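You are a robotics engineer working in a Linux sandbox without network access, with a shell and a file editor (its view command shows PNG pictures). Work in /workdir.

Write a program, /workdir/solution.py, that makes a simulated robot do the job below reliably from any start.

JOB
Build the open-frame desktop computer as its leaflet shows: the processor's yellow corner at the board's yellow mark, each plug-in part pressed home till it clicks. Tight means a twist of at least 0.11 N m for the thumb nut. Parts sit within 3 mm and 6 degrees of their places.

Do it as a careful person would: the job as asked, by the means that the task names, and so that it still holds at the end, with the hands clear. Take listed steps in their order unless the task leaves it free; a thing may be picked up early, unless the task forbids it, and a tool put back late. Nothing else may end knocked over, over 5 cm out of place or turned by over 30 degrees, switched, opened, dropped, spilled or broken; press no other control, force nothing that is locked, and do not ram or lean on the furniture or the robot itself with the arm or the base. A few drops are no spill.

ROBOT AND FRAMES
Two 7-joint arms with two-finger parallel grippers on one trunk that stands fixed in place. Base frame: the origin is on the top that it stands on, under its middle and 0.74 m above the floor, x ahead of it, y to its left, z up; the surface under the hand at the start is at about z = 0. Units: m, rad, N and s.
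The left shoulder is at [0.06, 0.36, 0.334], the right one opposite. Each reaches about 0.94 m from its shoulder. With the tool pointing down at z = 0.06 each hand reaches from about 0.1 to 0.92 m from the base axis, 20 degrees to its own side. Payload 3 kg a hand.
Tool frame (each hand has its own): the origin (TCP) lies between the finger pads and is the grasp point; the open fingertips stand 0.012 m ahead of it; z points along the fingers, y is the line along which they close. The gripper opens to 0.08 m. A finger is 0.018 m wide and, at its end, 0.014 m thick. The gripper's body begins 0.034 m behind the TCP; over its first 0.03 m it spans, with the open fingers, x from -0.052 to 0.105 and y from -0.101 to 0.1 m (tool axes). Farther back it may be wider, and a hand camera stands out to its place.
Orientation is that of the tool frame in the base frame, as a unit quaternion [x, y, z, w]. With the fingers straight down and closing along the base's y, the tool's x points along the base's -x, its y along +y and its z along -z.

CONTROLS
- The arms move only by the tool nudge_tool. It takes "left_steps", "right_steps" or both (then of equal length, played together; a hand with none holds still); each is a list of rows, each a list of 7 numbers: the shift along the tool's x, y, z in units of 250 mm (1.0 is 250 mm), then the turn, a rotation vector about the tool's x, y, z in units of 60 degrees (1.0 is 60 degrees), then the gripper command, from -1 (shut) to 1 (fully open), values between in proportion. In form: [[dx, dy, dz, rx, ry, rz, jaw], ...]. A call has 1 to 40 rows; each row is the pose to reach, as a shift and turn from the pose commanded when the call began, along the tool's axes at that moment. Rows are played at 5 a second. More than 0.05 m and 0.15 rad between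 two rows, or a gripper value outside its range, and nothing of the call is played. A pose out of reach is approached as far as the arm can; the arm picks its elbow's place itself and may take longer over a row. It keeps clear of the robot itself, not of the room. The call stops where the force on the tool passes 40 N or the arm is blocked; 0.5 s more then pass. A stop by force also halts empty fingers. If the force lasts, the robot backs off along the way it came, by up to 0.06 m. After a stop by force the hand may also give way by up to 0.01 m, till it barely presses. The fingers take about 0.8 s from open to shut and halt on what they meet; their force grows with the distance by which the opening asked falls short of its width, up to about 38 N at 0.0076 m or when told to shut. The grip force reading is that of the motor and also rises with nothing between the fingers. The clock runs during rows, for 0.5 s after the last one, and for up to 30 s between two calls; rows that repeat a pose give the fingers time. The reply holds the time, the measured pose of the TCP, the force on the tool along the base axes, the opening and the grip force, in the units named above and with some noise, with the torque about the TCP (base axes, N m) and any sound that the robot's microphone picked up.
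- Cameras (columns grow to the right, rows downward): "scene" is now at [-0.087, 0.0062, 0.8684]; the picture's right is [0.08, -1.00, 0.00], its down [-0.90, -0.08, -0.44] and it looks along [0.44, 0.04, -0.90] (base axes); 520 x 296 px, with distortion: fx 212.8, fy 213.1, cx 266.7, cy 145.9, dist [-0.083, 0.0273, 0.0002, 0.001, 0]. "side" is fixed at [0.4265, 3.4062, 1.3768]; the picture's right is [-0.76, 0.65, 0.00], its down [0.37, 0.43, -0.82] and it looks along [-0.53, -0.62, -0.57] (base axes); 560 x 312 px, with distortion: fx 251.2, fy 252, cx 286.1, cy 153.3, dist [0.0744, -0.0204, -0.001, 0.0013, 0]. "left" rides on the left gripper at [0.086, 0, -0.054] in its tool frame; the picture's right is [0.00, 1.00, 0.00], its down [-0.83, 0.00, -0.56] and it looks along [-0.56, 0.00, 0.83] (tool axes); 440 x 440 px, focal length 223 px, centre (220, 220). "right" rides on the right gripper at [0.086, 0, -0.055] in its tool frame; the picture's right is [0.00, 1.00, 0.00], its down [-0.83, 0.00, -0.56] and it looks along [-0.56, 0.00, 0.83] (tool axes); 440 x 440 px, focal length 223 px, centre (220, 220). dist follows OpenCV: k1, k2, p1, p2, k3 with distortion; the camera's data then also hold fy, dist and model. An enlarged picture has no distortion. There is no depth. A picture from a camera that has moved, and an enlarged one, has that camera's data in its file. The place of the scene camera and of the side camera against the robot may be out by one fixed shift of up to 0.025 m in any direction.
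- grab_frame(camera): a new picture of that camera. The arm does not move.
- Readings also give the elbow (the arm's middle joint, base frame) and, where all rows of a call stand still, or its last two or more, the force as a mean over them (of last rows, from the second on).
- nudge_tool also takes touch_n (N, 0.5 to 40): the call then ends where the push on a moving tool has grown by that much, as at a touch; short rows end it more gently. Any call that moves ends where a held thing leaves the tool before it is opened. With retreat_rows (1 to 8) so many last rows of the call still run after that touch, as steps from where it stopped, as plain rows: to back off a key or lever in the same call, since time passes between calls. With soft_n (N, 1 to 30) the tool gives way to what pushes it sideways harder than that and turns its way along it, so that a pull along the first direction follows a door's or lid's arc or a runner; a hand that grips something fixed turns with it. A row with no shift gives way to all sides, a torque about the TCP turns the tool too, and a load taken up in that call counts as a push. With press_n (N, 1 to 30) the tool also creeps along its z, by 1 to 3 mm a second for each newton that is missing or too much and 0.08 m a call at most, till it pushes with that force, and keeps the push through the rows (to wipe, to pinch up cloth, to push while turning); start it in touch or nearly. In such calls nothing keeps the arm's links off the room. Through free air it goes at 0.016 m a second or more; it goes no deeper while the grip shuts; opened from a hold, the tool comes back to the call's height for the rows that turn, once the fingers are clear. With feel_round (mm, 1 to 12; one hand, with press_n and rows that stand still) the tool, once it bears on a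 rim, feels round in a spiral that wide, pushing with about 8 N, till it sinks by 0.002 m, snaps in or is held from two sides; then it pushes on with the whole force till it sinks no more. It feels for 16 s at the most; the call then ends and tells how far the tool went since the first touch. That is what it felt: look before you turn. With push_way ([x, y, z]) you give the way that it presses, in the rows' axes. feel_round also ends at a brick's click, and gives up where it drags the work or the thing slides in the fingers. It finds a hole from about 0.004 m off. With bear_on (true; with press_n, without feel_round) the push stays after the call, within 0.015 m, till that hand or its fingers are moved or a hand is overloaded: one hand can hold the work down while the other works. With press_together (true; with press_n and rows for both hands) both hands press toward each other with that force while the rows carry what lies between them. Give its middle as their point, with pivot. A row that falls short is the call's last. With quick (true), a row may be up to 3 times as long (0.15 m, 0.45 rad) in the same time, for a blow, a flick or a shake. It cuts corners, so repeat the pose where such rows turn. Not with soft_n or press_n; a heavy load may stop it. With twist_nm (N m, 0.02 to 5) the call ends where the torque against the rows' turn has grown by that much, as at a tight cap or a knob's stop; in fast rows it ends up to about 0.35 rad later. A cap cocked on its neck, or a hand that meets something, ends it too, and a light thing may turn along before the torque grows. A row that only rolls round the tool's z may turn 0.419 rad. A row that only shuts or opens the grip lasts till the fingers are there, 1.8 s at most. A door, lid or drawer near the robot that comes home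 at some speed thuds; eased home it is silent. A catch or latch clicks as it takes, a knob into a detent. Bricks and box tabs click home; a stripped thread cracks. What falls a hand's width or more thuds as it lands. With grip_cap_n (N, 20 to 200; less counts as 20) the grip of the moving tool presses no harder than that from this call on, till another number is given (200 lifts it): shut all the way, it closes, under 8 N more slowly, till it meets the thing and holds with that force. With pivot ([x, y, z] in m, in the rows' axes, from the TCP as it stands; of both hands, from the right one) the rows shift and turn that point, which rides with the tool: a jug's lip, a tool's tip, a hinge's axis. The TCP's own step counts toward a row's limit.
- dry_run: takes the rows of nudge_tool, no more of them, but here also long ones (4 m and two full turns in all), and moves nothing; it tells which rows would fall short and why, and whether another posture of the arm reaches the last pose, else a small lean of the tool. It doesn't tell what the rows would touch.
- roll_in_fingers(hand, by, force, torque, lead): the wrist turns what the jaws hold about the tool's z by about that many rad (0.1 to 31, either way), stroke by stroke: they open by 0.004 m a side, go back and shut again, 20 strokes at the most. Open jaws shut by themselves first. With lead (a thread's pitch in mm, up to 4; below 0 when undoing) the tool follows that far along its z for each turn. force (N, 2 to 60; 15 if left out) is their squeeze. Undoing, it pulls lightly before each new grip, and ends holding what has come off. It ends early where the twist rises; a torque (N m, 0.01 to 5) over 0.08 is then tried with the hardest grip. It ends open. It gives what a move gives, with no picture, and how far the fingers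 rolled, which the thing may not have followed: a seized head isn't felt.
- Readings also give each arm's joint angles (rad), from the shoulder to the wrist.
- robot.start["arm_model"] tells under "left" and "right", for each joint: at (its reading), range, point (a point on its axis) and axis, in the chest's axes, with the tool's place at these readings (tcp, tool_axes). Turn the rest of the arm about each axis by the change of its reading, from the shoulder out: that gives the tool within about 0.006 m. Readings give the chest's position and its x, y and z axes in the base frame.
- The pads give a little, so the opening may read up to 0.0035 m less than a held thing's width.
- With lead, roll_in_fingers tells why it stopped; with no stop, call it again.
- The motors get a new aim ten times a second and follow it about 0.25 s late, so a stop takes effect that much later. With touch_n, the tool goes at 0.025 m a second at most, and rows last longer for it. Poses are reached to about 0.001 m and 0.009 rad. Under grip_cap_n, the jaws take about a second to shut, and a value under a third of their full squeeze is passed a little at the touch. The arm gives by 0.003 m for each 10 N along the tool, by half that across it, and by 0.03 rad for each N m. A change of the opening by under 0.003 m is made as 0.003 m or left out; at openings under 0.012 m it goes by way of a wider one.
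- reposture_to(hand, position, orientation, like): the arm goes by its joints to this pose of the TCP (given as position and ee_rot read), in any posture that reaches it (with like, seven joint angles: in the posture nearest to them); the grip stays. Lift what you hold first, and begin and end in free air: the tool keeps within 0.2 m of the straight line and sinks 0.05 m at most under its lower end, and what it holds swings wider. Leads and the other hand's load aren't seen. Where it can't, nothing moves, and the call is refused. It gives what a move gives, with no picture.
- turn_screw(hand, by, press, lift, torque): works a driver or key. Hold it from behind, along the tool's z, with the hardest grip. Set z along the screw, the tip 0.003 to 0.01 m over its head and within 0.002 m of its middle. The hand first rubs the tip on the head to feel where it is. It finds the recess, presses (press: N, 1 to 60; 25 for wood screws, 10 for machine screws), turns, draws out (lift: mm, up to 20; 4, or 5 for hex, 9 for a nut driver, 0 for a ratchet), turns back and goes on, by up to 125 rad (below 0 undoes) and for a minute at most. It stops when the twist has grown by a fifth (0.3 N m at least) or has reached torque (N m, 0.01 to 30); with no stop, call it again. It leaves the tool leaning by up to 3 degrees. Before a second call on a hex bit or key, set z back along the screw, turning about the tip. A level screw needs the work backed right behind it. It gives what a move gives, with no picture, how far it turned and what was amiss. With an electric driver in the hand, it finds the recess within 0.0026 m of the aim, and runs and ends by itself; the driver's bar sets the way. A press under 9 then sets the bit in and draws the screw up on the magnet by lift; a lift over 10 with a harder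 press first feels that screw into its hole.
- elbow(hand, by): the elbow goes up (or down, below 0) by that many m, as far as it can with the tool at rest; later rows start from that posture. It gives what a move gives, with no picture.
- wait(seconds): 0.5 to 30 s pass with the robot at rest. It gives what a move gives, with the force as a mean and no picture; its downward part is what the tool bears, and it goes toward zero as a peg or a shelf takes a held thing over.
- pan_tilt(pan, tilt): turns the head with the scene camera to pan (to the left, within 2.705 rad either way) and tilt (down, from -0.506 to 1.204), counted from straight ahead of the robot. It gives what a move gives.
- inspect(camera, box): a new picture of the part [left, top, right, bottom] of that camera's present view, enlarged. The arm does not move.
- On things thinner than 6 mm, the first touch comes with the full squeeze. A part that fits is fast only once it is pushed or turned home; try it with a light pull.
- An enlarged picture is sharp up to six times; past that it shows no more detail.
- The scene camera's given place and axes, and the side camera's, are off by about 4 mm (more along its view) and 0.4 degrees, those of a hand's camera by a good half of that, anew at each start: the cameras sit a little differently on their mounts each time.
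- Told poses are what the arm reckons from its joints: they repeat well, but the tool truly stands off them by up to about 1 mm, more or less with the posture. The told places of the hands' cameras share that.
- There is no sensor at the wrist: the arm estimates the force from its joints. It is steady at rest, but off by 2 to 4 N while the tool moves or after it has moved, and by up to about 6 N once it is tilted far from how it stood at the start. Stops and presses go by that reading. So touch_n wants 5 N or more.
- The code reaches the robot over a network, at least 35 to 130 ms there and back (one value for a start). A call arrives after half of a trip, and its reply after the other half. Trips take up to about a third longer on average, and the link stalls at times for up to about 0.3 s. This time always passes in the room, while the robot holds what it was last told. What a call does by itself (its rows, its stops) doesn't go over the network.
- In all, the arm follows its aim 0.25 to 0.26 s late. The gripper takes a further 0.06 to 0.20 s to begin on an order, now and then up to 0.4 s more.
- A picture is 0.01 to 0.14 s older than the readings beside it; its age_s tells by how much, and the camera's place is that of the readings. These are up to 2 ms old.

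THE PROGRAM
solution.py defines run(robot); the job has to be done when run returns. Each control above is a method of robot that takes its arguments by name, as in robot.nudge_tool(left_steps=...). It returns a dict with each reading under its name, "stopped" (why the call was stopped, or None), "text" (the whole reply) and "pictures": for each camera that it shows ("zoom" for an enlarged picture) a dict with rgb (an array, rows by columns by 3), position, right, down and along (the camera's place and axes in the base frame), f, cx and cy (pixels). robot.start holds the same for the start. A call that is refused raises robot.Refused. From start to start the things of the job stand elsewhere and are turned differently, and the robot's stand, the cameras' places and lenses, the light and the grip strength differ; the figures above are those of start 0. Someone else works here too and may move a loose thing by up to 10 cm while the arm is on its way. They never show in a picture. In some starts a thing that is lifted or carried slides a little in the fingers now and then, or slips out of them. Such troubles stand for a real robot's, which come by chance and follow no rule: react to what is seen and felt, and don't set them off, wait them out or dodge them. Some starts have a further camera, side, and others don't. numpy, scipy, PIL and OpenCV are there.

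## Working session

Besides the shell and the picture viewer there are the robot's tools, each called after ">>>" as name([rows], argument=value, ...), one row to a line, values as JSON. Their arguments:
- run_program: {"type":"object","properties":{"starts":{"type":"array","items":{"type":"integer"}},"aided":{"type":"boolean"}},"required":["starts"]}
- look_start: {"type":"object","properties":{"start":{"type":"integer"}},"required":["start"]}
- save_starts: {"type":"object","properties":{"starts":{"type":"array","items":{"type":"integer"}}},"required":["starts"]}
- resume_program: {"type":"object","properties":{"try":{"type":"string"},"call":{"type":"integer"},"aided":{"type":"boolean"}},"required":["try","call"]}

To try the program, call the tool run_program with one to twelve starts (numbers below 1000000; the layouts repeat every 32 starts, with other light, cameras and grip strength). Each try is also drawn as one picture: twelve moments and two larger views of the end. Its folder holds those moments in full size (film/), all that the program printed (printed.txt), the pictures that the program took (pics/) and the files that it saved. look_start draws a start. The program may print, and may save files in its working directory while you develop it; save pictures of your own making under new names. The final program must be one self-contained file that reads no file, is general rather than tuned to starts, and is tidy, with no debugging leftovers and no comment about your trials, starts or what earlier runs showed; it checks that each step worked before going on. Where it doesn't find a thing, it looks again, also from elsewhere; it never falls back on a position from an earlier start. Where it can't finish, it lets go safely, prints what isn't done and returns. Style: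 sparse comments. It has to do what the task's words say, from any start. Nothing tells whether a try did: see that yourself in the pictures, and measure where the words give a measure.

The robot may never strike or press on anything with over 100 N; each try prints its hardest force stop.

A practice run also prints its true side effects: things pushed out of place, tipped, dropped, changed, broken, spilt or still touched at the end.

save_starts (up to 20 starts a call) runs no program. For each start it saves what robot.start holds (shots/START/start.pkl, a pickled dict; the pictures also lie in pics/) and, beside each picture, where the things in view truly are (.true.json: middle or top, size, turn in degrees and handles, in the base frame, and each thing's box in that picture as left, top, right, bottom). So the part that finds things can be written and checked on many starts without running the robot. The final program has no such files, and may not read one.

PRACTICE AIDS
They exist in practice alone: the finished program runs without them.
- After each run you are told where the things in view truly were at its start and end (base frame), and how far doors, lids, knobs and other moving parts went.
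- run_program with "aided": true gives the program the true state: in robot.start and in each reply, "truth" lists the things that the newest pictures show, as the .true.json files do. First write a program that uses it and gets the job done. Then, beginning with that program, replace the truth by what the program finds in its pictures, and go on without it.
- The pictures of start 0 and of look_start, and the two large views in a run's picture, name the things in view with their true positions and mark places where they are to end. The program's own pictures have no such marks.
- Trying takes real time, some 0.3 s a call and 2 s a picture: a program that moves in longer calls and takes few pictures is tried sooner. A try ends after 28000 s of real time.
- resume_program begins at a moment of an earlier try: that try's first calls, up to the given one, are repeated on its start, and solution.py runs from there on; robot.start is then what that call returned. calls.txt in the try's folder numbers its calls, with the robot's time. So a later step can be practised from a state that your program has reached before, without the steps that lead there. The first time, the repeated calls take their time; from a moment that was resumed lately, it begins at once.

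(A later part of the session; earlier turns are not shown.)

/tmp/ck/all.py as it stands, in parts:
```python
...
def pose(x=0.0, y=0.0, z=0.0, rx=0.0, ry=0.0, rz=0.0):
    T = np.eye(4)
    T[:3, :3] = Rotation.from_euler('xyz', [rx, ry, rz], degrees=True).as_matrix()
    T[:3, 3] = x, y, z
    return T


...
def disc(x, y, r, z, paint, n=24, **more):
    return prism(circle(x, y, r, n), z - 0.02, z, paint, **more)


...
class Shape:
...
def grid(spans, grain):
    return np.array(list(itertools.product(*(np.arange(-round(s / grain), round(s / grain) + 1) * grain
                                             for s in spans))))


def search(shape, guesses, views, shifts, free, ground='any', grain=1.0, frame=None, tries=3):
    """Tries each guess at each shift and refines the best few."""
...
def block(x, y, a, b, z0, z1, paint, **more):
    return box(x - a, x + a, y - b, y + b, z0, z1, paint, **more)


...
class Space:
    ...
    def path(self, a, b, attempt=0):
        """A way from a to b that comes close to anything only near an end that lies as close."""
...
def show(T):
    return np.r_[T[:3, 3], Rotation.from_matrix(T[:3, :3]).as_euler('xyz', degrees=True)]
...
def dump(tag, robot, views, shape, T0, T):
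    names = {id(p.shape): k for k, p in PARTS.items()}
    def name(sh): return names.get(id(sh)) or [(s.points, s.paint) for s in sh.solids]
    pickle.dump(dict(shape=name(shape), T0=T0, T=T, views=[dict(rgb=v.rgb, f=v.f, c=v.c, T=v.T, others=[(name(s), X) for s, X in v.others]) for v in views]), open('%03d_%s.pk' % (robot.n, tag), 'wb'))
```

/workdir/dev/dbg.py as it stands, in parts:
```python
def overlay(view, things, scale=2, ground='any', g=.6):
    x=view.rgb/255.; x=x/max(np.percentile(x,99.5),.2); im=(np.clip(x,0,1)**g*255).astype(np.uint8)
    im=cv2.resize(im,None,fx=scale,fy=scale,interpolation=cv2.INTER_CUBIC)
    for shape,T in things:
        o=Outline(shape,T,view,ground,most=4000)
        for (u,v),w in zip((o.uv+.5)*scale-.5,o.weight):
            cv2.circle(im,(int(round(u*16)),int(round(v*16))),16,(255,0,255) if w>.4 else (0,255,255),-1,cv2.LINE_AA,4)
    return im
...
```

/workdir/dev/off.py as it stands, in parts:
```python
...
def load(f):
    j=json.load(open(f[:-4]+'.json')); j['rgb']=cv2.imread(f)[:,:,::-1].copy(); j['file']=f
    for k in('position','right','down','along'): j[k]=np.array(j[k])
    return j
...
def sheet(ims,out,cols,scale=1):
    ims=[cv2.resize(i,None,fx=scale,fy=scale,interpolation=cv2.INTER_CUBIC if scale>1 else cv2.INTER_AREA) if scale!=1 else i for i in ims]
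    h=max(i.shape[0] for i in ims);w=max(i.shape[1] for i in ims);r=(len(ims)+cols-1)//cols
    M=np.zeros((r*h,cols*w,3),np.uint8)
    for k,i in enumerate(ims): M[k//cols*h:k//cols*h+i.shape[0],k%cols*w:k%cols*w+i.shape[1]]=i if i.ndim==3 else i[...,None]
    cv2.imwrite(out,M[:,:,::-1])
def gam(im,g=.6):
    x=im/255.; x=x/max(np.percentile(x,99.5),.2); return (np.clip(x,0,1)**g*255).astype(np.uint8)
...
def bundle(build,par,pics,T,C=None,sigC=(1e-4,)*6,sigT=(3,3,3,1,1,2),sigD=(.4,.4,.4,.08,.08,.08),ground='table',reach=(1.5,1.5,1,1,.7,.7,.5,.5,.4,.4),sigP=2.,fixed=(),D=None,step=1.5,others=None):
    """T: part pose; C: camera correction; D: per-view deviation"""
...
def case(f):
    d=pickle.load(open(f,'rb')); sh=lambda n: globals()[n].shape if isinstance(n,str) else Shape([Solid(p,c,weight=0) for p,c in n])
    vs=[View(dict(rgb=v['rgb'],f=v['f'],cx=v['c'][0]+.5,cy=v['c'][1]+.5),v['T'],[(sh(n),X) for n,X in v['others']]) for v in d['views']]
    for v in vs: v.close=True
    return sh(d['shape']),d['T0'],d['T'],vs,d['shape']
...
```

```bash
cd /workdir && sed -n 400,745p dev/p7_job.py
```

```text
                    arm.open_to(opening)
                    thing.put(thing.T, None)
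                    arm.move(shifted(arm.aim, z=50), step=10)
                    raise Lost
        raise Trouble(f'no place to lay the {thing.part.name} down')

    def laying(self, arm, attitude, spot, opening):
        """The tool's best pose for laying the held part on that spot."""
        thing, options = arm.held, []
        planner, shape = Planner(self.bench, thing), thing.part.shape
        for turn in range(0, 360, 30):
            tool = pose(rz=turn) @ attitude
            tool[:3, 3] = spot * (1, 1, 0) - tool[:3, :3] @ apply(thing.local, shape.middle)
            tool[2, 3] -= apply(tool @ thing.local, shape.points)[:, 2].min()
            room = min(room_for(shifted(tool, z=8), opening, planner.things), clearance(shape, tool @ thing.local, planner.things))
            options.append((tightness(room - 4), None, tool))
        cost, _, tool = planner.easiest(arm, options)
        return tool if cost < 7 else None

    # ---- setting

    def align(self, arm, seat, doubtful):
        """Brings the held part over its seat; gives the height at which the hand has to let go."""
        thing, base, sure = arm.held, seat.base, doubtful and seat.base.part is FRAME
        if sure:
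            self.bench.find_base(base)
        for _ in range(4):
            planner = Planner(self.bench, thing, 2.0)
            cost, rise, tool = planner.easiest(arm, planner.endings(arm.grip, seat))
            if tool is None or planner.refusals(arm, tool) and cost > planner.least(seat, arm.other) + 2:
                break
            seat.local = inv(base.T) @ tool @ thing.local
            points, before = apply(seat.T, thing.part.shape.points), thing.local
            if not self.viewpoint(arm, tool, seat.mouth + 24):
                self.bench.refused.append((arm, tool))
                continue
            views = [arm.frame_on(points, 45)]
            if not self.find_seat(seat, views, not sure):
                sure = True
                self.bench.find_base(base)
                continue
            self.regard(arm)
            if not self.come_near(arm, self.tool_at(arm, seat, seat.mouth + 16)):
                self.bench.refused.append((arm, tool))
                continue
            self.find_seat(seat, views + [arm.frame_on(points, 45)])
            if thing.part in (SPACER, NUT) and not self.find_stud(arm, seat) and not sure:
                sure = True
                self.bench.find_base(base)
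                continue
            self.regard(arm)
            if doubtful or thing.part in (MEMORY, CARD):
                self.side_look(arm, seat)
            if near(before, thing.local, 5, 3):
                log('rise', rise, 'depth', self.depth(arm))  #dbg
                return rise
        self.put_down(arm)

    def find_seat(self, seat, views, wary=False):
        """Corrects the pose of the seat's base; tells whether it is about where it was. The bare frame shows too little
        from close by to be followed far."""
        base, place = seat.base, seat.T[:3, 3]
        self.bench.dress(views, base)

        def best(angles, reach, grain):
            guesses = [turned(base.T, place, rz=angle) for angle in angles]
            return search(base.part.shape, guesses, views, grid((reach, reach, 0), grain), (3, 3, 1, 0, 0, 1), 'table', grain, pose(*place))

        fit = best([0], 6, 1.5)
        wide = best(range(-8, 9, 2), 24, 2) if wary or base.part is BOARD else fit
        log('base', fit.score, (fit.T @ seat.local - seat.T)[:3, 3], show(fit.T)[[0, 1, 2, 5]], *(['wide', wide.score, (wide.T @ seat.local - seat.T)[:3, 3]] * int(wide.score > fit.score + 0.03)))  #dbg
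        if wide.score > fit.score + 0.03:
            if base.part is FRAME and not near(fit.T @ seat.local, wide.T @ seat.local, 3, 2):
                return False
            fit = wide
        dump('base', self.robot, views, base.part.shape, base.T, fit.T)  #dbg
        if fit.score > 0.29:
            base.put(fit.T, base.on)
        return fit.score > 0.29

    def side_look(self, arm, seat):
        """The other hand looks from the side how the held part stands over its seat."""
        other, thing, base, space, options = arm.other, arm.held, seat.base, arm.other.space(), []
        target = apply(seat.T, (0, 0, seat.mouth + 15))
        for side, aside, (far, high) in itertools.product((90, -90), (0, -25, 25), ((290, 170), (250, 130), (360, 220))):
            heading = yaw_of(arm.T) + side + aside
            tool = hand_down(*apply(pose(*target, rz=heading), (far - 86, 0, high - 54)), heading + 180, -8)
            cost, q = other.posture(tool, space, True, False)
            options.append((cost + abs(aside) / 25, tool, q))
        cost, tool, q = min(options, key=lambda option: option[0])
        log('side look', cost, show(tool))  #dbg
        if q is None or not other.go(tool, q):
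            return
        other.open_to(80)
        views = self.bench.dress([other.frame_on(np.vstack([thing.points, target - (0, 0, 30)]), 30)], base)
        fit = search(base.part.shape, [base.T], views, grid((4, 4, 0), 1), (2, 2, 1, 0, 0, 0.5), 'table', 1, pose(*target))
        dump('sideb', self.robot, views, base.part.shape, base.T, fit.T)  #dbg
        log('  base', fit.score, (fit.T @ seat.local - seat.T)[:3, 3])  #dbg
        if fit.score > 0.25:
            views[0].T = base.T @ inv(fit.T) @ views[0].T
            guesses = [arm.T @ pose(ry=angle) @ thing.local for angle in range(-6, 7, 2)]
            fit = search(thing.part.shape, guesses, self.bench.dress(views, thing), grid((5, 0, 5), 1) @ arm.T[:3, :3].T,
                         (2, 0.05, 2, 0.05, 2, 0.05), 'any', 1, arm.T)
            dump('side', self.robot, views, thing.part.shape, thing.T, fit.T)  #dbg
            log('  part', fit.score, untwist(inv(arm.T) @ fit.T @ inv(thing.local))[[0, 1, 2, 4]])  #dbg
            if fit.score > 0.4:
                thing.put(fit.T, arm)

    def find_stud(self, arm, seat):
        tip = shifted(seat.T, z=seat.mouth - 9.2)
        views = self.bench.dress([arm.frame_on(apply(tip, STUD.shape.points), 8)], self.bench.frame)
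        fit = search(STUD.shape, [tip], views, grid((2, 2, 0), 0.25), (1, 1, 0, 0, 0, 0), 'any', 0.25)
        log('stud', fit.score, (fit.T - tip)[:2, 3])  #dbg
        dump('stud', self.robot, views, STUD.shape, tip, fit.T)  #dbg
        if fit.score > 0.45:
            seat.local = seat.local @ inv(tip) @ fit.T
        return fit.score > 0.45

    def tool_at(self, arm, seat, rise):
        return shifted(seat.T, z=rise) @ inv(arm.held.local)

    def height(self, arm, seat):
        return arm.held.T[2, 3] - seat.T[2, 3]

    def set_in(self, arm, seat):
        """Sets the held part in and lets it go; tells whether it is home."""
        thing, clicks = arm.held, self.bench.clicks
        for attempt in range(4):
            rise = self.align(arm, seat, attempt > 0)
            if self.lower(arm, seat, rise, attempt > 1):
                break
        else:
            self.put_down(arm)
        if seat.part is NUT:
            return self.screw_down(arm, seat)
        self.ease(arm, 2.0 * seat.clicks)
        arm.open_to(loosened(arm.width + 1))
        thing.put(seat.T, seat.base)
        arm.move(shifted(arm.aim, z=30), step=8)
        arm.rise()
        if self.bench.clicks > clicks:
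            return True
        if rise and not self.sits(arm, thing, seat):
            return False
        if seat.clicks:
            self.press(thing)
        return self.bench.clicks > clicks or not seat.clicks

    def lower(self, arm, seat, rise, firm):
        """Lowers the held part to `rise` above its seat, or into it; feels about if it rests on the rim."""
        clicks, width = self.bench.clicks, arm.width
        arm.move(self.tool_at(arm, seat, seat.mouth + 8), step=8)
        for x, y in ASIDE:
            def at(height):
                return self.tool_at(arm, seat, height) @ pose(x, y)
            arm.move(at(seat.mouth + 3), step=4, touch_n=10)
            rest, level, hard = arm.force[2], arm.moment, False
            if not arm.balked:
                arm.move(at(rise or -3.5), step=2, touch_n=7)
            arm.check_hold(width - 2)
            if arm.balked and self.height(arm, seat) > seat.mouth - 2.5:
                self.bench.refused.append((arm, at(0)))
                break
            log('lowered', x, y, untwist(inv(seat.T) @ arm.held.T)[:3], arm.force[2] - rest)  #dbg
            if rise:
                if self.height(arm, seat) < rise + 1.2:
                    return True
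            elif not seat.clicks:
                if self.height(arm, seat) < (6.8 if seat.part is NUT else 3.5):
                    return True
            else:
                inside = self.height(arm, seat) < seat.mouth - 2.5
                self.push(arm, rest, 12, clicks, level)
                hard = firm or self.height(arm, seat) < seat.mouth - 2
                if hard:
                    self.push(arm, rest, 24 if inside else 32, clicks)
                log('pushed', untwist(inv(seat.T) @ arm.held.T)[:3])  #dbg
                if self.bench.clicks > clicks or inside and seat.part.radius > 38:
                    return True
            arm.move(at(seat.mouth + 4), step=4)
            if hard:
                break
        arm.move(self.tool_at(arm, seat, seat.mouth + 20), step=8)
        return False

    def push(self, arm, rest, most, clicks, level=None, floor=0.0):
        """Pushes down by steps until it clicks, the force has grown from `rest` by `most` or the moment has left `level`."""
        for _ in range(20):
            log('push', arm.T[2, 3], arm.force[2] - rest, 0 if level is None else (arm.moment - level) @ arm.T[:3, 1])  #dbg
            lopsided = level is not None and abs((arm.moment - level) @ arm.T[:3, 1]) > 0.42
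            ended = self.bench.clicks > clicks or arm.force[2] - rest > most or lopsided or arm.T[2, 3] < floor
            if ended or not arm.move(shifted(arm.aim, z=-1.5), step=1):
                break

    def ease(self, arm, short=0.0):
        """Takes the push off the hand, all but `short` of the way that the arm has given."""
        arm.move(shifted(arm.aim, z=max(0.0, arm.T[2, 3] - arm.aim[2, 3] - short)))

    def sits(self, arm, thing, seat):
        """Looks from above whether a part that was let go lies within its seat."""
        arm.open_to(max(arm.jaw, 50))
        if not self.viewpoint(arm, arm.aim @ pose(z=(inv(arm.aim) @ thing.T)[2, 3] - thing.part.body[2, 1]), 30):
            return True
        views = [arm.frame_on(thing.points, 20)]
        self.find_seat(seat, views)
        if not self.locate(thing, views, 4.5):
            raise Lost
        off = untwist(inv(seat.T) @ thing.T)
        log('sits', off)  #dbg
        return np.abs(off[:2]).max() < 1.3 and abs(off[5]) < 3

    def press(self, thing):
        """Presses on the part's top with shut fingers."""
        planner = Planner(self.bench, thing)
        top = apply(thing.T, (0, 0, thing.part.body[2, 1] + 12))
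        tools = [hand_down(*top, yaw_of(thing.T) + yaw) for yaw in range(0, 360, 90)]
        options = [(tightness(room_for(tool, 0, planner.things)), None, tool) for tool in tools]
        (_, _, tool), arm = min(((planner.easiest(arm, options), arm) for arm in self.bench.arms),
                                key=lambda pair: pair[0][0] + 0.002 * gap(pair[1].T, thing.T)[0])
        if tool is not None and self.viewpoint(arm, tool, 25):
            arm.open_to(0)
            self.come_near(arm, shifted(tool, z=25))
            arm.move(shifted(tool, z=10), step=8)
            rest, clicks = arm.force[2], self.bench.clicks
            arm.move(shifted(tool, z=-3), step=2, touch_n=6)
            self.push(arm, rest, 33, clicks, floor=tool[2, 3] - 4)
            log('pressed', arm.T[2, 3] - tool[2, 3], self.bench.clicks - clicks)  #dbg
            arm.move(shifted(tool, z=25), step=8)
            arm.rise()

    # ---- the thumb nuts

    def strokes_for(self, arm, tool, nut):
        """The longest stroke, and where that is short, also those that begin first and end last. In a short stroke the
        fingers may slip on the nut's flats before it is tight."""
        planner, space, options = Planner(self.bench, nut), arm.space(), []
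        least = min(0.0, space.clearance(arm.q, False)[0] - 3)

        def limit(way, lean):
            reached, q = 0, arm.q
            for angle in way * np.arange(15):
                (q,), (solved,) = arm.chain.solve(tool @ pose(rz=angle) @ nut_hold(0, lean), [q], rounds=8)
                if not solved or space.clearance(q, False)[0] < least:
                    break
                reached = angle
            return reached

        for lean in 0, -12, 12, -20, 20:
            limits = limit(-4, lean), limit(4, lean)
            for aside, start in itertools.product((0, -2, 2, -3, 3, -4, 4), (0, -6, 6)):
                low, high = np.clip(start + planner.arc(tool @ pose(rz=start), (aside, lean)), *limits)
                options += [Stroke(self.bench.board, tool, (aside, lean), low, high)] * int(high - low >= 10 and abs(aside - lean / 12) <= 4)
            best = max(options, key=lambda stroke: stroke.worth, default=Stroke(self.bench.board, tool, (0, 0), -5, 5))
            if best.span > 40:
                break
        log('arc', [(s.hold, s.low, s.span) for s in [best] + ([min(options, key=lambda s: s.low - s.worth / 99), max(options, key=lambda s: s.high + s.worth / 99)] if options else [])], limits, show(tool))  #dbg
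        if best.span > 44 or not options:
            return [best]
        return [best, min(options, key=lambda s: s.low - s.worth / 99), max(options, key=lambda s: s.high + s.worth / 99)]

    def screw_down(self, arm, seat):
        """Turns the nut by strokes until it resists and comes down no farther; tells whether its thread took.
        A nut that slides right down the stud is the wrong way up."""
        nut, squeeze = arm.held, arm.squeeze
        stroke, *others = self.strokes_for(arm, screwing(arm.aim, seat), nut)
        self.ease(arm)
        arm.open_to(NUT_OPENING)
        nut.put(shifted(seat.T, z=4.3), seat.base)
        arm.move(stroke.poses[0])
        first, down, turned_by = self.nut_height(arm, nut, seat), 0.0, 0.0
        if first < seat.T[2, 3] + 2:
            log('NUT UPSIDE DOWN', first - seat.T[2, 3])  #dbg
            nut.put(seat.T @ overturned(NUT), seat.base)
            turned_by = np.inf
        while down < 3.2 and turned_by < (3600 if down > 0.7 else 1200):
            if turned_by == 0 or down < 0.3 and turned_by > 400:
                for _ in range(int(200 / stroke.span) + 1):
                    stroke.turn(arm, 1.2)
            turned_by += stroke.repeat(arm, 150)
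            down = first - self.nut_height(arm, nut, seat)
            log('strokes', turned_by, down)  #dbg
        if down > 0.7 and not any(self.tighten(arm, nut, seat, stroke, squeeze, k > 0) for k in range(4)):
            self.doubts.append('a thumb nut did not come tight')
        for other in 2 * others:
            other.turn(arm)
        log('nut end', first - self.nut_height(arm, nut, seat), first - seat.T[2, 3], 'N', squeeze, 't', self.robot.t)  #dbg
        arm.move(shifted(arm.aim, z=35), step=8)
        arm.rise()
        return down > 0.7

    def tighten(self, arm, nut, seat, stroke, squeeze, again):
        """Turns until the nut resists, then on with the fingers slipping; tells whether it stood fast meanwhile."""
        stops = []
        while len(stops) * stroke.span < 700 and sum(stops[-5:]) < 3:
            stops.append(not stroke.turn(arm, twist_nm=0.007 * squeeze))
        before = self.nut_height(arm, nut, seat)
        stroke.repeat(arm, 400)
        sunk = before - self.nut_height(arm, nut, seat)
        log('tighten', ''.join('.X'[s] for s in stops), sunk)  #dbg
        return abs(sunk) < 0.35 and (again or sum(stops[-5:]) >= 3)

    def nut_height(self, arm, nut, seat):
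        """The frame may slide under the strokes, so the hand goes after the nut; where that shows badly, after the board."""
        for again in False, True:
            views, upright = self.bench.dress([arm.frame_on(nut.points, 10)], nut), screwing(arm.T, seat)
            fit = search(NUT.shape, [nut.T], views, grid((0, 1, 5), 0.5) @ upright[:3, :3].T, (0.1, 1, 2, 0, 0, 0), 'any', 0.5, upright)
            log('  nut seen', fit.score, (fit.T - nut.T)[:3, 3])  #dbg
            if fit.score > 0.55:
                seat.base.put(shifted(seat.base.T, *(fit.T - nut.T)[:2, 3] / 2), None)
            if fit.score > 0.55 or again:
                return fit.T[2, 3]
            local = inv(seat.T) @ arm.aim
            arm.move(shifted(arm.aim, z=30), step=8)
            self.find_seat(seat, [arm.frame_on(nut.points, 45)])
            arm.move(shifted(seat.T @ local, z=30), seat.T @ local, step=4, touch_n=7)

    def withdraw(self):
        for arm in self.bench.arms:
            if arm.held:
                with contextlib.suppress(Lost, Trouble):
                    self.put_down(arm)
                if arm.held and arm.width < 0.7:
                    self.bench.things.remove(arm.held)
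        for arm in self.bench.arms:
            with contextlib.suppress(Lost, Trouble):
                arm.park()


def run(robot):
    job = Job(robot)
    try:
        job.bench.overview()
        job.bench.survey()
        job.list_seats()
        job.build()
    except (Trouble, robot.Refused) as trouble:
        undone = ', '.join(seat.part.name for seat in job.seats) or 'every step'
        print(f'Stopped: {trouble}. Not done: {undone}.')
    for doubt in job.doubts:
        print(f'Not done: {doubt}.')
    job.withdraw()
```

```bash
cd /workdir && sed -n 1,132p dev/off.py | head -80; cat dev/p6_grip.py | sed -n 1,290p
```

```text
import json,glob,os,sys,numpy as np,cv2
from scipy.spatial.transform import Rotation as Rot
def load(f):
    j=json.load(open(f[:-4]+'.json')); j['rgb']=cv2.imread(f)[:,:,::-1].copy(); j['file']=f
    for k in('position','right','down','along'): j[k]=np.array(j[k])
    return j
def camRT(c):
    M=np.c_[c['right'],c['down'],c['along']]; U,_,V=np.linalg.svd(M); return U@V,c['position']
def session(d):
    f=sorted(glob.glob(d+'/pics/*_zoom.png')); tags=[l.split()[1:4] for l in open(d+'/printed.txt') if l.startswith('VIEW')]
    S={}
    for a,t in zip(f,tags): 
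        c=load(a); c['tag']=t; S.setdefault(t[0],[]).append(c)
    return S
def sheet(ims,out,cols,scale=1):
    ims=[cv2.resize(i,None,fx=scale,fy=scale,interpolation=cv2.INTER_CUBIC if scale>1 else cv2.INTER_AREA) if scale!=1 else i for i in ims]
    h=max(i.shape[0] for i in ims);w=max(i.shape[1] for i in ims);r=(len(ims)+cols-1)//cols
    M=np.zeros((r*h,cols*w,3),np.uint8)
    for k,i in enumerate(ims): M[k//cols*h:k//cols*h+i.shape[0],k%cols*w:k%cols*w+i.shape[1]]=i if i.ndim==3 else i[...,None]
    cv2.imwrite(out,M[:,:,::-1])
def gam(im,g=.6):
    x=im/255.; x=x/max(np.percentile(x,99.5),.2); return (np.clip(x,0,1)**g*255).astype(np.uint8)
for _f in ('p0_base','p1_fit','p2_parts','p2_find','p2_stray','p3_arm','p4_hand','p5_bench','dbg'):
    if os.path.exists(f'/workdir/dev/{_f}.py'): exec(open(f'/workdir/dev/{_f}.py').read())
np.set_printoptions(suppress=True,precision=3,linewidth=170)
def camT(c):
    T=np.eye(4); T[:3,:3],p=camRT(c); T[:3,3]=p*1000; return T
def ortho(view,T,x0,x1,y0,y1,res=.15,gridmm=10,g=.6):
    xs=np.arange(x0,x1,res); ys=np.arange(y1,y0,-res); X,Y=np.meshgrid(xs,ys)
    uv=view.project(apply(T,np.stack([X,Y,0*X],-1))).astype(np.float32)
    im=cv2.remap(gam(view.rgb,g),uv,None,cv2.INTER_CUBIC)
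    if gridmm:
        ov=im.copy()
        for x in np.arange(np.ceil(x0/gridmm)*gridmm,x1,gridmm):
            u=int(round((x-x0)/res)); cv2.line(ov,(u,0),(u,im.shape[0]),(0,255,255),1); cv2.putText(im,'%d'%x,(u+2,12),0,.4,(255,255,0),1)
        for y in np.arange(np.ceil(y0/gridmm)*gridmm,y1,gridmm):
            v=int(round((y1-y)/res)); cv2.line(ov,(0,v),(im.shape[1],v),(0,255,255),1); cv2.putText(im,'%d'%y,(2,v-2),0,.4,(255,255,0),1)
        im=cv2.addWeighted(im,.75,ov,.25,0)
    return im
def bind(shape):
    """per sample: solid, vertex a, vertex b, t"""
    out=[]
    for s in shape.samples:
        so=shape.solids[int(s[14])]; best=None
        for a,b,n1,n2 in so.edges:
            if np.allclose(n1,s[6:9]) and np.allclose(n2,s[9:12]):
                t=(s[:3]-a)@(b-a)/((b-a)@(b-a))
                if -1e-6<=t<=1+1e-6 and norm(a+t*(b-a)-s[:3])<1e-5: best=(a,b,t);break
        a,b,t=best
        out.append((int(s[14]),norm(so.points-a,axis=1).argmin(),norm(so.points-b,axis=1).argmin(),t))
    return out
def bundle(build,par,pics,T,C=None,sigC=(1e-4,)*6,sigT=(3,3,3,1,1,2),sigD=(.4,.4,.4,.08,.08,.08),ground='table',reach=(1.5,1.5,1,1,.7,.7,.5,.5,.4,.4),sigP=2.,fixed=(),D=None,step=1.5,others=None):
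    """T: part pose; C: camera correction; D: per-view deviation"""
    C=np.eye(4) if C is None else C; par=dict(par); names=[k for k in par if k not in fixed]; par0=dict(par)
    views=[View(c,c['T'] if 'T' in c else camT(c),c.get('others',())) for c in pics]; told=[v.T for v in views]
    D=np.zeros((len(pics),6)) if D is None else D.copy(); totC=np.zeros(6); totT=np.zeros(6); n=len(names)
    for span in reach:
        sh=Shape(build(par),step)
        off=np.cumsum([0]+[len(s.points) for s in sh.solids])
        ia=np.zeros(len(sh.samples),int); ib=ia.copy(); tt=np.zeros(len(ia))
        for i,so in enumerate(sh.solids):
            m=np.flatnonzero(sh.samples[:,14]==i)
            if not len(m): continue
            A=np.array([e[0] for e in so.edges]);B=np.array([e[1] for e in so.edges]); P=sh.samples[m,:3]
            t=np.clip(((P[:,None]-A)*(B-A)).sum(-1)/np.maximum(((B-A)**2).sum(-1),1e-12),0,1); d=norm(A+t[...,None]*(B-A)-P[:,None],axis=-1); e=d.argmin(1)
            tt[m]=t[np.arange(len(m)),e]
            ia[m]=off[i]+norm(so.points[None]-A[e][:,None],axis=-1).argmin(1); ib[m]=off[i]+norm(so.points[None]-B[e][:,None],axis=-1).argmin(1)
        dV=[(np.vstack([s.points for s in build({**par,k:par[k]+.01})])-sh.points)/.01 for k in names]
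        sh.samples=np.c_[sh.samples,np.arange(len(ia))]
        Js=[];R=[]
        for i,v in enumerate(views):
            v.T=told[i]@C@twist(D[i])
            o=Outline(sh,T,v,ground,most=3000)
            if len(o.uv)<4: continue
            px=max(2.,span*np.median(o.scale)); st=max(1.,round(px/6)); offs,found=peaks(o,int(np.ceil(px/st)),st)
            J=np.zeros((len(offs),n+12+6*len(views))); ids=o.samples[:,15].astype(int)
            for k in range(n):
                d=dV[k][ia[ids]]*(1-tt[ids,None])+dV[k][ib[ids]]*tt[ids,None]
                if d.any(): J[:,k]=((v.project(apply(T,o.points+.01*d))-o.uv)*o.across).sum(1)/.01
            J[:,n:n+6]=o.slopes(T,T); Jc=-o.slopes(T,v.T); J[:,n+6:n+12]=Jc; J[:,n+12+6*i:n+18+6*i]=Jc
# ---------------------------------------------------------------- choosing a grip

DOWN = np.array([0, 0, -1.0])
NUT_OPENING = 19.5
PAD_FACE = np.array([(x, 0, z) for x in np.arange(-8.5, 9) for z in np.arange(-9.875, 12, 0.25)])


class Seat:
    """Where a part belongs on its `base`. It meets the base `mouth` above there, and may be let go from `stands` down."""

    def __init__(self, part, base, place, mouth, stands=0.0):
        self.part, self.base, self.local, self.mouth, self.stands = part, base, pose(*place), mouth, stands
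        self.clicks = part not in (SPACER, BOARD, NUT, PROCESSOR)

    @property
    def T(self):
        return self.base.T @ self.local


class Grip:
    """The tool's pose in the part's frame; the fingertips reach `depth` past the face that they come from."""

    def __init__(self, T, width, depth=0.0, cost=0.0, rough=False):
        self.T, self.width, self.depth, self.cost, self.rough = T, width, depth, cost, rough


@functools.lru_cache(None)
def grips(part, way, tilts=(0,)):
    """Grips that come along `way`, one of the part's axes; the best come first."""
    way, found = np.array(way), []
    down = np.abs(way).argmax()
    for across, sign, whole in itertools.product({0, 1, 2} - {down}, (1, -1), (False, True)):
        body = part.body.copy()
        if whole:
            body[across] = part.shape.points[:, across].min(), part.shape.points[:, across].max()
        size, middle = body[:, 1] - body[:, 0], body.mean(1)
        repeated = down == 2 and (part.turns != 1 and sign < 0 or part.turns in (0, 4) and across == 0)
        repeated |= whole and (way[2] < 0 or np.abs(body - part.body).max() < 2)
        if size[across] > 68 or repeated or (part is BUTTON and across == 2):
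            continue
        T = np.eye(4)
        T[:3, 1], T[:3, 2] = sign * np.eye(3)[across], way
        T[:3, 0] = np.cross(T[:3, 1], T[:3, 2])
        length = size[3 - down - across]
        depths = {min(d, size[down] - 0.3) for d in (3.3, 4.5, 5.5, 6.5, 8, 11, 14, 18, 22)}
        offsets = np.linspace(-1, 1, 11) * max(length / 2 - 9, length / 2 + 4 if length < 45 else 0)
        if part.turns == 0 and across != 2:
            depths, offsets = (depths, [0]) if down == 2 else ([size[down] - 0.3], offsets)
        pads = [grid((8, 0, 9), 1) + (0, side * (size[across] / 2 - 0.8), 3) for side in (-1, 1)]
        for depth, offset, tilt in itertools.product(depths, offsets, tilts):
            G = T.copy()
            G[:3, 3] = middle + way * (depth - size[down] / 2) + offset * T[:3, 0]
            G = G @ pose(ry=tilt) @ pose(z=-12)
            overlap, under = min(1, (length / 2 + 9 - abs(offset)) / min(18, length)), apply(G, PAD_FACE)
            area = ((under > body[:, 0]) & (under < body[:, 1])).all(1).mean() * 18 * 22
            cost = (16 * min(18, length) / (area + 1) + 2 * (1 - overlap) + abs(offset) / 20 + abs(tilt) / 12
                    + size[across] / 100)
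            if (cost < 16 and clearance(finger_shape(round(size[across]) + 2), G, [(part.shape, pose())]) > 0
                    and (not whole or all(part.shape.distance(apply(G, pad)).min() < 0 for pad in pads))):
                found.append(Grip(G, size[across], depth, cost + whole))
    return sorted(found, key=lambda grip: grip.cost)


def equals(part, T):
    """The poses that leave the part looking as it does at T."""
    return [T @ pose(rz=turn) for turn in np.arange(0, 360, 360 / (part.turns or 36))]


def room_for(tool, opening, things):
    """How far the hand keeps off the things, the bench and the zone that the robot guards round its arms' feet."""
    hand = hand_shape(round(2 * opening) / 2)
    palm = apply(tool, hand.samples[hand.samples[:, 2] < -33, :3])[:, :2] - SHOULDERS[int(tool[1, 3] < 0)]
    room = min(norm(palm, axis=1).min() - 103, 0.8 + apply(tool, hand.points)[:, 2].min())
    return room if room < 0 else min(room, clearance(hand, tool, things))


def hidden(tool, things):
    """Does anything stand between the hand's camera and its fingertips?"""
    eye = (tool @ MOUNT)[:3, 3]
    sight = apply(tool, (0, 0, 8)) - eye
    return any(shape.cast(apply(inv(T), eye), unit(sight)[None] @ T[:3, :3])[0][0] < norm(sight) - 3 for shape, T in things)


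def tightness(room):
    return np.inf if room < 0.3 else 1.5 / (room + 0.3)


def awkward(tool):
    return 0.1 * (1 + tool[0, 0])


def loosened(width):
    return max(12.0, width + 4)


def screwing(tool, seat):
    return hand_down(*seat.T[:2, 3], seat.T[2, 3] + 16.5, yaw_of(tool) + 180)


def nut_hold(aside, lean):
    """Leans the hand about its fingertips and sets the pads' middle aside from the nut's."""
    return pose(aside, 0, 12, ry=lean) @ pose(z=-12)


class Plan:
    """`arm` takes the thing with `grip`; with a `second` grip it then hands it to the other arm."""

    def __init__(self, cost=np.inf, arm=None, grip=None, opening=None, tool=None, second=None):
        self.cost, self.arm, self.grip, self.opening, self.tool, self.second = cost, arm, grip, opening, tool, second


class Planner:
    """Weighs grips on one thing; `slack` is how much tighter than planned a seat may turn out."""

    def __init__(self, bench, thing, slack=0.0, without=()):
        self.bench, self.thing, self.slack = bench, thing, slack
        self.efforts, self.rooms, self.known_seconds = {}, {}, {}
        self.things = bench.standing(thing, *without) + bench.walls()[:2]

    def effort(self, arm, T):
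        key = arm, tuple(np.round(T[:3, 3] / 30)), tuple(np.round(T[:3, :3].ravel() * 3))
        if key not in self.efforts:
            space = Space(arm.chain, self.bench.room, [], ())
            self.efforts[key] = 0.4 * arm.posture(T, space, False, abs(T[2, 2]) < 0.8)[0]
        return self.efforts[key] + self.refusals(arm, T)

    def refusals(self, arm, T):
        return sum(2 * near(S, T, 15, 181) + 7 * near(S, T, 6, 20) for other, S in self.bench.refused if other is arm)

    def taking(self, tool, grip):
        """The cost of taking the thing with the tool there, and how far to open for it."""
        options = []
        for extra in 16, 10, 6:
            opening = max(12, min(80, grip.width + extra))
            room = room_for(tool, opening, self.things)
            options.append((tightness(room) + 4 / extra, opening))
            if room > 3:
                break
        cost, opening = min(options)
        return cost + (np.isfinite(cost) and hidden(tool, self.things)), opening

    def setting(self, tool, grip, seat):
        """The cost of setting the thing down with the tool there, and how far above its seat to let go."""
        if seat.part is NUT:
            upright = screwing(tool, seat)
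            cost = tightness(room_for(shifted(tool, z=4), 20, self.things) + self.slack) + 4 * hidden(upright, self.things)
            return cost + (np.isfinite(cost) and 60 / (np.ptp(self.arc(upright)) + 1)), 0.0
        options = [(np.inf, 0.0)]
        for rise in np.unique(np.linspace(0, seat.stands, 3)):
            above = shifted(tool, z=rise)
            room = min(room_for(above, opening, self.things) for opening in (grip.width, loosened(grip.width)))
            options.append((tightness(room if room > 0.3 else min(0.3, room + self.slack)) + (0.7 + rise / 3 if rise else 0), rise))
            if room > 2:
                break
        return min(options)

    def arc(self, tool, hold=(0, 0)):
        """How far the hand can roll either way round a nut."""
        def free(angle):
            key = round(yaw_of(tool @ pose(rz=angle)) / 2), hold
            if key not in self.rooms:
                self.rooms[key] = room_for(tool @ pose(rz=angle) @ nut_hold(*hold), NUT_OPENING, self.things)
            return self.rooms[key] > 0.5
        return np.array([way * len(list(itertools.takewhile(free, way * np.arange(1, 25)))) for way in (-2, 2)])

    def endings(self, grip, seat):
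        return [(*self.setting(T @ grip.T, grip, seat), T @ grip.T) for T in equals(seat.part, seat.T)]

    def easiest(self, arm, options):
        """Of (cost, extra, tool) options, the best once the arm's effort is counted."""
        best = np.inf, None, None
        for cost, extra, tool in sorted(options, key=lambda option: option[0] + awkward(option[2])):
            if cost + awkward(tool) >= best[0]:
                break
            best = min(best, (cost + awkward(tool) + self.effort(arm, tool), extra, tool), key=lambda option: option[0])
        return best

    def direct(self, seat):
        """One hand takes the thing from above and sets it in."""
        part, best = self.thing.part, Plan()
        for grip in grips(part, tuple(DOWN), (0, -15, 15)) if self.thing.T[2, 2] > 0.7 else ():
            if grip.cost + 0.7 >= best.cost:
                break
            ends = self.endings(grip, seat)
            if grip.cost + min(end[0] for end in ends) + 0.4 >= best.cost:
                continue
            starts = [(*self.taking(T @ grip.T, grip), T @ grip.T) for T in equals(part, self.thing.T)]
            for arm in self.bench.arms:
                start, end = self.easiest(arm, starts), self.easiest(arm, ends)
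                if grip.cost + start[0] + end[0] < best.cost:
                    best = Plan(grip.cost + start[0] + end[0], arm, grip, *start[1:])
        return best

    def seconds(self, seat, arm):
        """The best few grips with which that arm can set the thing in, each with its cost."""
        if arm not in self.known_seconds:
            found = []
            for grip in grips(seat.part, tuple(DOWN)):
                if found and grip.cost > found[0][0] + 1.2:
                    break
                cost = grip.cost + self.easiest(arm, self.endings(grip, seat))[0]
                found = sorted(found + [(cost, grip)], key=lambda pair: pair[0])
            self.known_seconds[arm] = [(cost, grip) for cost, grip in found[:30] if np.isfinite(cost)]
        return self.known_seconds[arm]

    def least(self, seat, *arms):
        """What it costs to set the thing in with the best of these arms, wherever it is taken from."""
        return min([cost for arm in arms for cost, _ in self.seconds(seat, arm)], default=np.inf)

    def relayed(self, seat):
        """One hand takes the thing as it lies and hands it to the other."""
        part, best = self.thing.part, Plan()
        for arm in self.bench.arms:
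            seconds = self.seconds(seat, arm.other)
            for T in equals(part, self.thing.T) if seconds else ():
                way = np.round(DOWN @ T[:3, :3] * 0.62)
                if DOWN @ T[:3, :3] @ way < (0.8 if part.turns else 0.99):
                    continue
                for grip in grips(part, tuple(way), (0, -15, 15, -30, 30)):
                    if grip.cost + seconds[0][0] + 0.8 >= best.cost:
                        break
                    cost, opening = self.taking(T @ grip.T, grip)
                    cost += grip.cost
                    for more, second in seconds:
                        if cost + more >= best.cost:
                            break
                        total = cost + more + tightness(between(grip, second))
                        if total < best.cost and total + self.effort(arm, T @ grip.T) < best.cost:
                            best = Plan(total + self.effort(arm, T @ grip.T), arm, grip, opening, T @ grip.T, second)
        return best

    def pinch(self, v):
        """Judges a pinch given by yaw, lean, roll and a shift from the thing's middle: (cost, (grip, opening), tool)."""
        thing = self.thing
        tool = hand_down(*thing.middle, *v[:2]) @ pose(rx=v[2]) @ pose(v[3], 0, v[5])
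        P = apply(inv(tool) @ thing.T, thing.part.shape.samples[:, :3])
        P = P[(np.abs(P[:, 0]) < 9) & (P[:, 2] < 12)]
        if len(P) < 4 or P[:, 2].min() < -26 or not 3 < np.ptp(P[:, 1]) < 72:
            return np.inf, None, None
        width, middle = np.ptp(P[:, 1]), (P[:, 1].max() + P[:, 1].min()) / 2
        ends = [P[side * (P[:, 1] - middle) > width / 2 - 0.5] for side in (-1, 1)]
        hold = min(np.minimum(9 - np.abs(end[:, 0]), 12 - end[:, 2]).max() for end in ends)
        aside = np.sign(v[4]) * np.clip(abs(v[4]) - 25, 0, 38 - width / 2)
        tool, opening = tool @ pose(y=middle + aside), np.clip(width + 2 * abs(aside) + 9, 12, 80)
        skew = 1 - np.abs(tool[:3, 1] @ thing.T[:3, :3]).max() if thing.part.turns else 0
        cost = 8 / (hold + 0.01) + 20 * skew + abs(v[1]) / 40 + abs(v[2]) / 15 + abs(v[3]) / 40 + (abs(middle) + abs(aside)) / 6
        if cost < 25:
            wrist = np.array([apply(tool, (0, 0, -back)) for back in (130, 190, 250, 310)])
            free = min([ball_distance(wrist, STAND).min() - 20] + [box_distance(wrist, *b).min() for b in self.bench.room]) - 55
            room = min(room_for(tool, jaw, self.things) for jaw in np.linspace(opening, width, 2 + int(abs(aside) / 6)))
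            cost += min(tightness(room), 30 - room) + max(0, 10 - free) / 5
        else:
            cost += 60
        return cost, (Grip(inv(thing.T) @ tool, width, 18 - P[:, 2].min(), rough=True), opening), tool

    def rough(self):
        """Any pinch by which the thing can be carried to a roomier place."""
        rng, reach = np.random.default_rng(len(self.bench.refused)), self.thing.part.radius
        low, high = np.array([(-180, -35, -25, -reach - 6, -60, -reach / 2 - 12), (180, 60, 25, reach + 6, 60, 6)])
        seeds = rng.uniform(low, high, (2500, 6))
        seeds[:, 1:3] *= rng.random((2500, 2)) < (0.7, 0.3)
        options = []
        for v in sorted(seeds, key=lambda v: self.pinch(v)[0])[:24]:
            best = self.pinch(v)
            for spread in 0.97 ** np.arange(70):
                step = rng.normal(size=6) * spread * (12, 12, 8, 5, 15, 3) * (rng.random(6) < 0.5)
                trial = self.pinch(v + step)
                v, best = (v + step, trial) if trial[0] < best[0] else (v, best)
            options += [best] * int(best[0] < 30)
        log('pinches', np.array([option[0] for option in options]))  #dbg
        (cost, extra, tool), arm = min(((self.easiest(arm, options), arm) for arm in self.bench.arms), key=lambda pair: pair[0][0])
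        return Plan() if tool is None else Plan(cost, arm, *extra, tool)


def between(first, second):
    """The room between two hands that hold one part."""
    least = 6.0
    for a, b in (first.width, second.width + 10), (loosened(first.width) + 2, second.width):
        least = min(least, clearance(hand_shape(round(a)), first.T, [(hand_shape(round(b)), second.T)]))
        if least < 0.3:
            break
    return least
```

```bash
cd /workdir && sed -n 80,132p dev/off.py; cat > t50.py <<'EOF'
import sys; sys.path.insert(0,'dev')
from off import *
def log(*a): print(*a)
sh,T0,T,vs,n=case(glob.glob('runs/042_start42/1301_pin.pk')[0])
vs+=case('runs/042_start42/1311_pin.pk')[3]
def build(p):
    return ([block(0,0,28,28,p['b'],34,'fins'),block(0,0,p['a'],p['a2'],0,p['c'],'orange'),block(0,0,8,42.5,p['s'],7.4,'steel')]
      +[disc(0,y,2.75,p['s']-0.01,'mouth',16) for y in (-36.5,36.5)])
par=dict(a=17,a2=17,b=4.5,c=4,s=3.5)
S=Shape(build(par),1.5)
best=None
for rx in (-12,0,12):
  for ry in (-12,0,12):
    G=[pose(521,157,25,rx=rx,ry=ry)@pose(rx=180,rz=a)@pose(0,0,-20) for a in range(0,180,4)]
    for v in vs: v.others=[]
    f=search(S,G,vs[:3],grid((9,9,6),3),(3,3,3,6,6,5),'table',3,pose(521,157,25))
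    print(rx,ry,round(f.score,2),show(f.T))
    if best is None or f.score>best.score: best=f
pickle.dump(best.T,open('v/T.pk','wb'))
sheet([overlay(v,[(S,best.T)],1.0,g=.8) for v in vs],'v/a.png',3,1)
EOF
python3 t50.py
```

```text
            J[:,n:n+6]=o.slopes(T,T); Jc=-o.slopes(T,v.T); J[:,n+6:n+12]=Jc; J[:,n+12+6*i:n+18+6*i]=Jc
            Js.append(J);R.append(np.c_[offs,found,o.weight,np.full(len(offs),px)])
        J=np.vstack(Js);offs,found,wt,px=np.vstack(R).T
        sig=np.maximum(np.r_[[sigP]*n,sigT,sigC,np.tile(sigD,len(views))],1e-4); tot=np.r_[[par[k]-par0[k] for k in names],totT,totC,D.ravel()]
        x=np.zeros(J.shape[1])
        for width in(1,.6,.4,.3):
            w=wt*found/(1+((offs-J@x)/(width*px))**2)**2/(.5*px)**2
            H=J.T*w@J+np.diag(sig**-2.); x=np.linalg.solve(H,J.T*w@offs-tot/sig**2)
        for k,nm in enumerate(names): par[nm]+=x[k]
        T=T@twist(x[n:n+6]); totT+=x[n:n+6]; C=C@twist(x[n+6:n+12]); totC+=x[n+6:n+12]; D+=x[n+12:].reshape(-1,6)
    sd=np.sqrt(np.diag(np.linalg.inv(H)))
    print(' '.join('%s=%.2f%s'%(k,par[k],'?' if sd[i]>.15 else '') for i,k in enumerate(names)))
    print('T',show(T),'C',np.round(untwist(C),2),'score %.2f'%((wt*found*np.exp(-((offs-J@x)/(.6*px))**2)).sum()/wt.sum()))
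    for i,v in enumerate(views): v.T=told[i]@C@twist(D[i])
    return par,T,C,D,views,Shape(build(par),step)
class P_(dict):
    __getattr__=dict.__getitem__
def slotp(name,x,y,a,b,h): return {name+'x':x,name+'y':y,name+'a':a,name+'b':b,name+'h':h}
def slotb(p,n,paint,z0=0,**k): return box(p[n+'x']-p[n+'a'],p[n+'x']+p[n+'a'],p[n+'y']-p[n+'b'],p[n+'y']+p[n+'b'],z0,p[n+'h'],paint,**k)
def survey(s):
    d=(glob.glob(f'/workdir/runs/00[89]_start{s}')+glob.glob(f'/workdir/runs/*_start{s}'))[0]
    f=sorted(glob.glob(d+'/pics/*_zoom.png')); T={}
    for l in json.load(open(d+'/truth.json')):
        for t in (l or []): T[(t['name'],tuple(t['centre']))]=t
    return [load(a) for a in f],list(T.values()),d
def pics(run):
    return {int(os.path.basename(f)[:3]):load(f) for f in sorted(glob.glob(f'/workdir/runs/{run}/pics/*_zoom.png'))}
import pickle
def case(f):
    d=pickle.load(open(f,'rb')); sh=lambda n: globals()[n].shape if isinstance(n,str) else Shape([Solid(p,c,weight=0) for p,c in n])
    vs=[View(dict(rgb=v['rgb'],f=v['f'],cx=v['c'][0]+.5,cy=v['c'][1]+.5),v['T'],[(sh(n),X) for n,X in v['others']]) for v in d['views']]
    for v in vs: v.close=True
    return sh(d['shape']),d['T0'],d['T'],vs,d['shape']
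MOUNT = pose(86.0, 0, -54.5) @ pose(ry=-34.1) @ pose(rz=90)
def replay(run,use_fix=False):
    """call number -> picture dict with corrected pose T and tool pose"""
    import re,ast
    P=list(pics(run).values()); out={}; tool={}; fix={}; k=0
    for l in open(f'/workdir/runs/{run}/log.txt'):
        m=re.match(r'calibration (left|right) \[(.*?)\]',l)
        if m and use_fix: fix[m[1]]=pose(*-np.array(m[2].split(),float))
    for l in open(f'/workdir/runs/{run}/full.txt'):
        m=re.match(r'(left|right)_(position|ee_rot): (\[.*\])',l)
        if m:
            T=tool.setdefault(m[1],np.eye(4)); v=np.array(ast.literal_eval(m[3]))
            if m[2]=='position': T[:3,3]=1000*v
            else: T[:3,:3]=Rot.from_quat(v).as_matrix()
        m=re.match(r"#(\d+) inspect \{'camera': '(\w+)'",l)
        if m:
            c=P[k]; k+=1; c['T']=camT(c)
            if m[2] in tool: c['tool']=t=tool[m[2]].copy(); c['T']=t@fix.get(m[2],np.eye(4))@inv(t)@c['T']
            out[int(m[1])]=c
    return out
-12 -12 0.48 [519.69, 154.84, 42.82, 163.04, 0.42, 111.43]
-12 0 0.31 [519.47, 154.79, 43.94, 174.44, 7.34, 106.8]
-12 12 0.23 [519.72, 154.46, 39.1, -169.91, 4.35, 113.87]
0 -12 0.51 [519.78, 154.68, 42.54, 162.9, -0.05, 111.58]
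0 0 0.41 [520.24, 154.61, 43.35, 167.13, -0.3, 112.64]
0 12 0.24 [519.94, 153.86, 37.54, -173.45, -2.62, 106.61]
12 -12 0.51 [519.78, 154.66, 42.53, 162.91, -0.08, 111.6]
12 0 0.46 [519.78, 154.53, 43.21, 163.71, -0.75, 111.92]
12 12 0.27 [521.95, 154.57, 44.99, 179.79, -12.89, 116.21]
```

View /workdir/v/a.png

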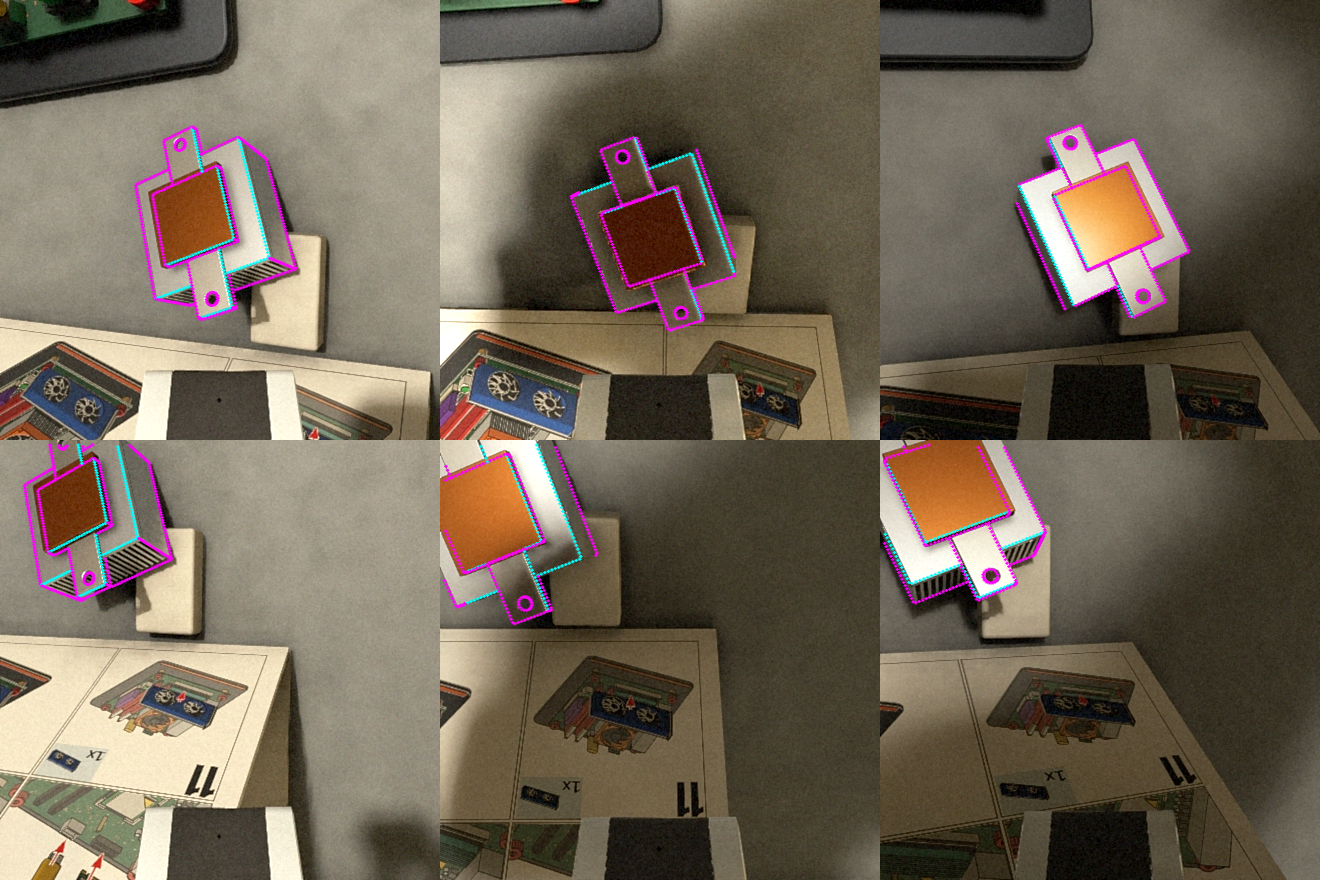

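```bash
cd /workdir && cat > t50.py <<'EOF'
import sys; sys.path.insert(0,'dev')
from off import *
def log(*a): print(*a)
vs=case('runs/042_start42/1301_pin.pk')[3]+case('runs/042_start42/1311_pin.pk')[3]
def build(p):
    return ([block(0,0,28,28,p['b'],34,'fins'),block(0,0,p['a'],p['a2'],p['z'],p['s'],'orange'),block(0,0,8,42.5,p['s'],7.4,'steel')]
      +[disc(0,y,2.75,p['s']-0.01,'mouth',16) for y in (-36.5,36.5)])
par=dict(a=18,a2=18,b=4.5,z=0,s=4.3)
T=pickle.load(open('v/T.pk','rb'))
pics=[dict(rgb=v.rgb,f=v.f,cx=v.c[0]+.5,cy=v.c[1]+.5,T=v.T) for v in vs]
par,T,C,D,views,S=bundle(build,par,pics,T,reach=(2,2,1.5,1.5,1,1,.7,.7,.5,.5),sigD=(.6,.6,.6,.15,.15,.15))
sheet([overlay(v,[(S,T)],1.0,g=.8)[60:360,60:380] for v in views[:3]]+[gam(v.rgb)[60:360,60:380] for v in views[:3]],'v/a.png',3,1.4)
EOF
python3 t50.py
```

```text
a=17.68 a2=17.73 b=7.92? z=-0.08? s=4.43
T [518.98, 154.78, 45.33, 163.09, 0.06, 111.54] C [-0. -0. -0.  0. -0.  0.] score 0.72
```

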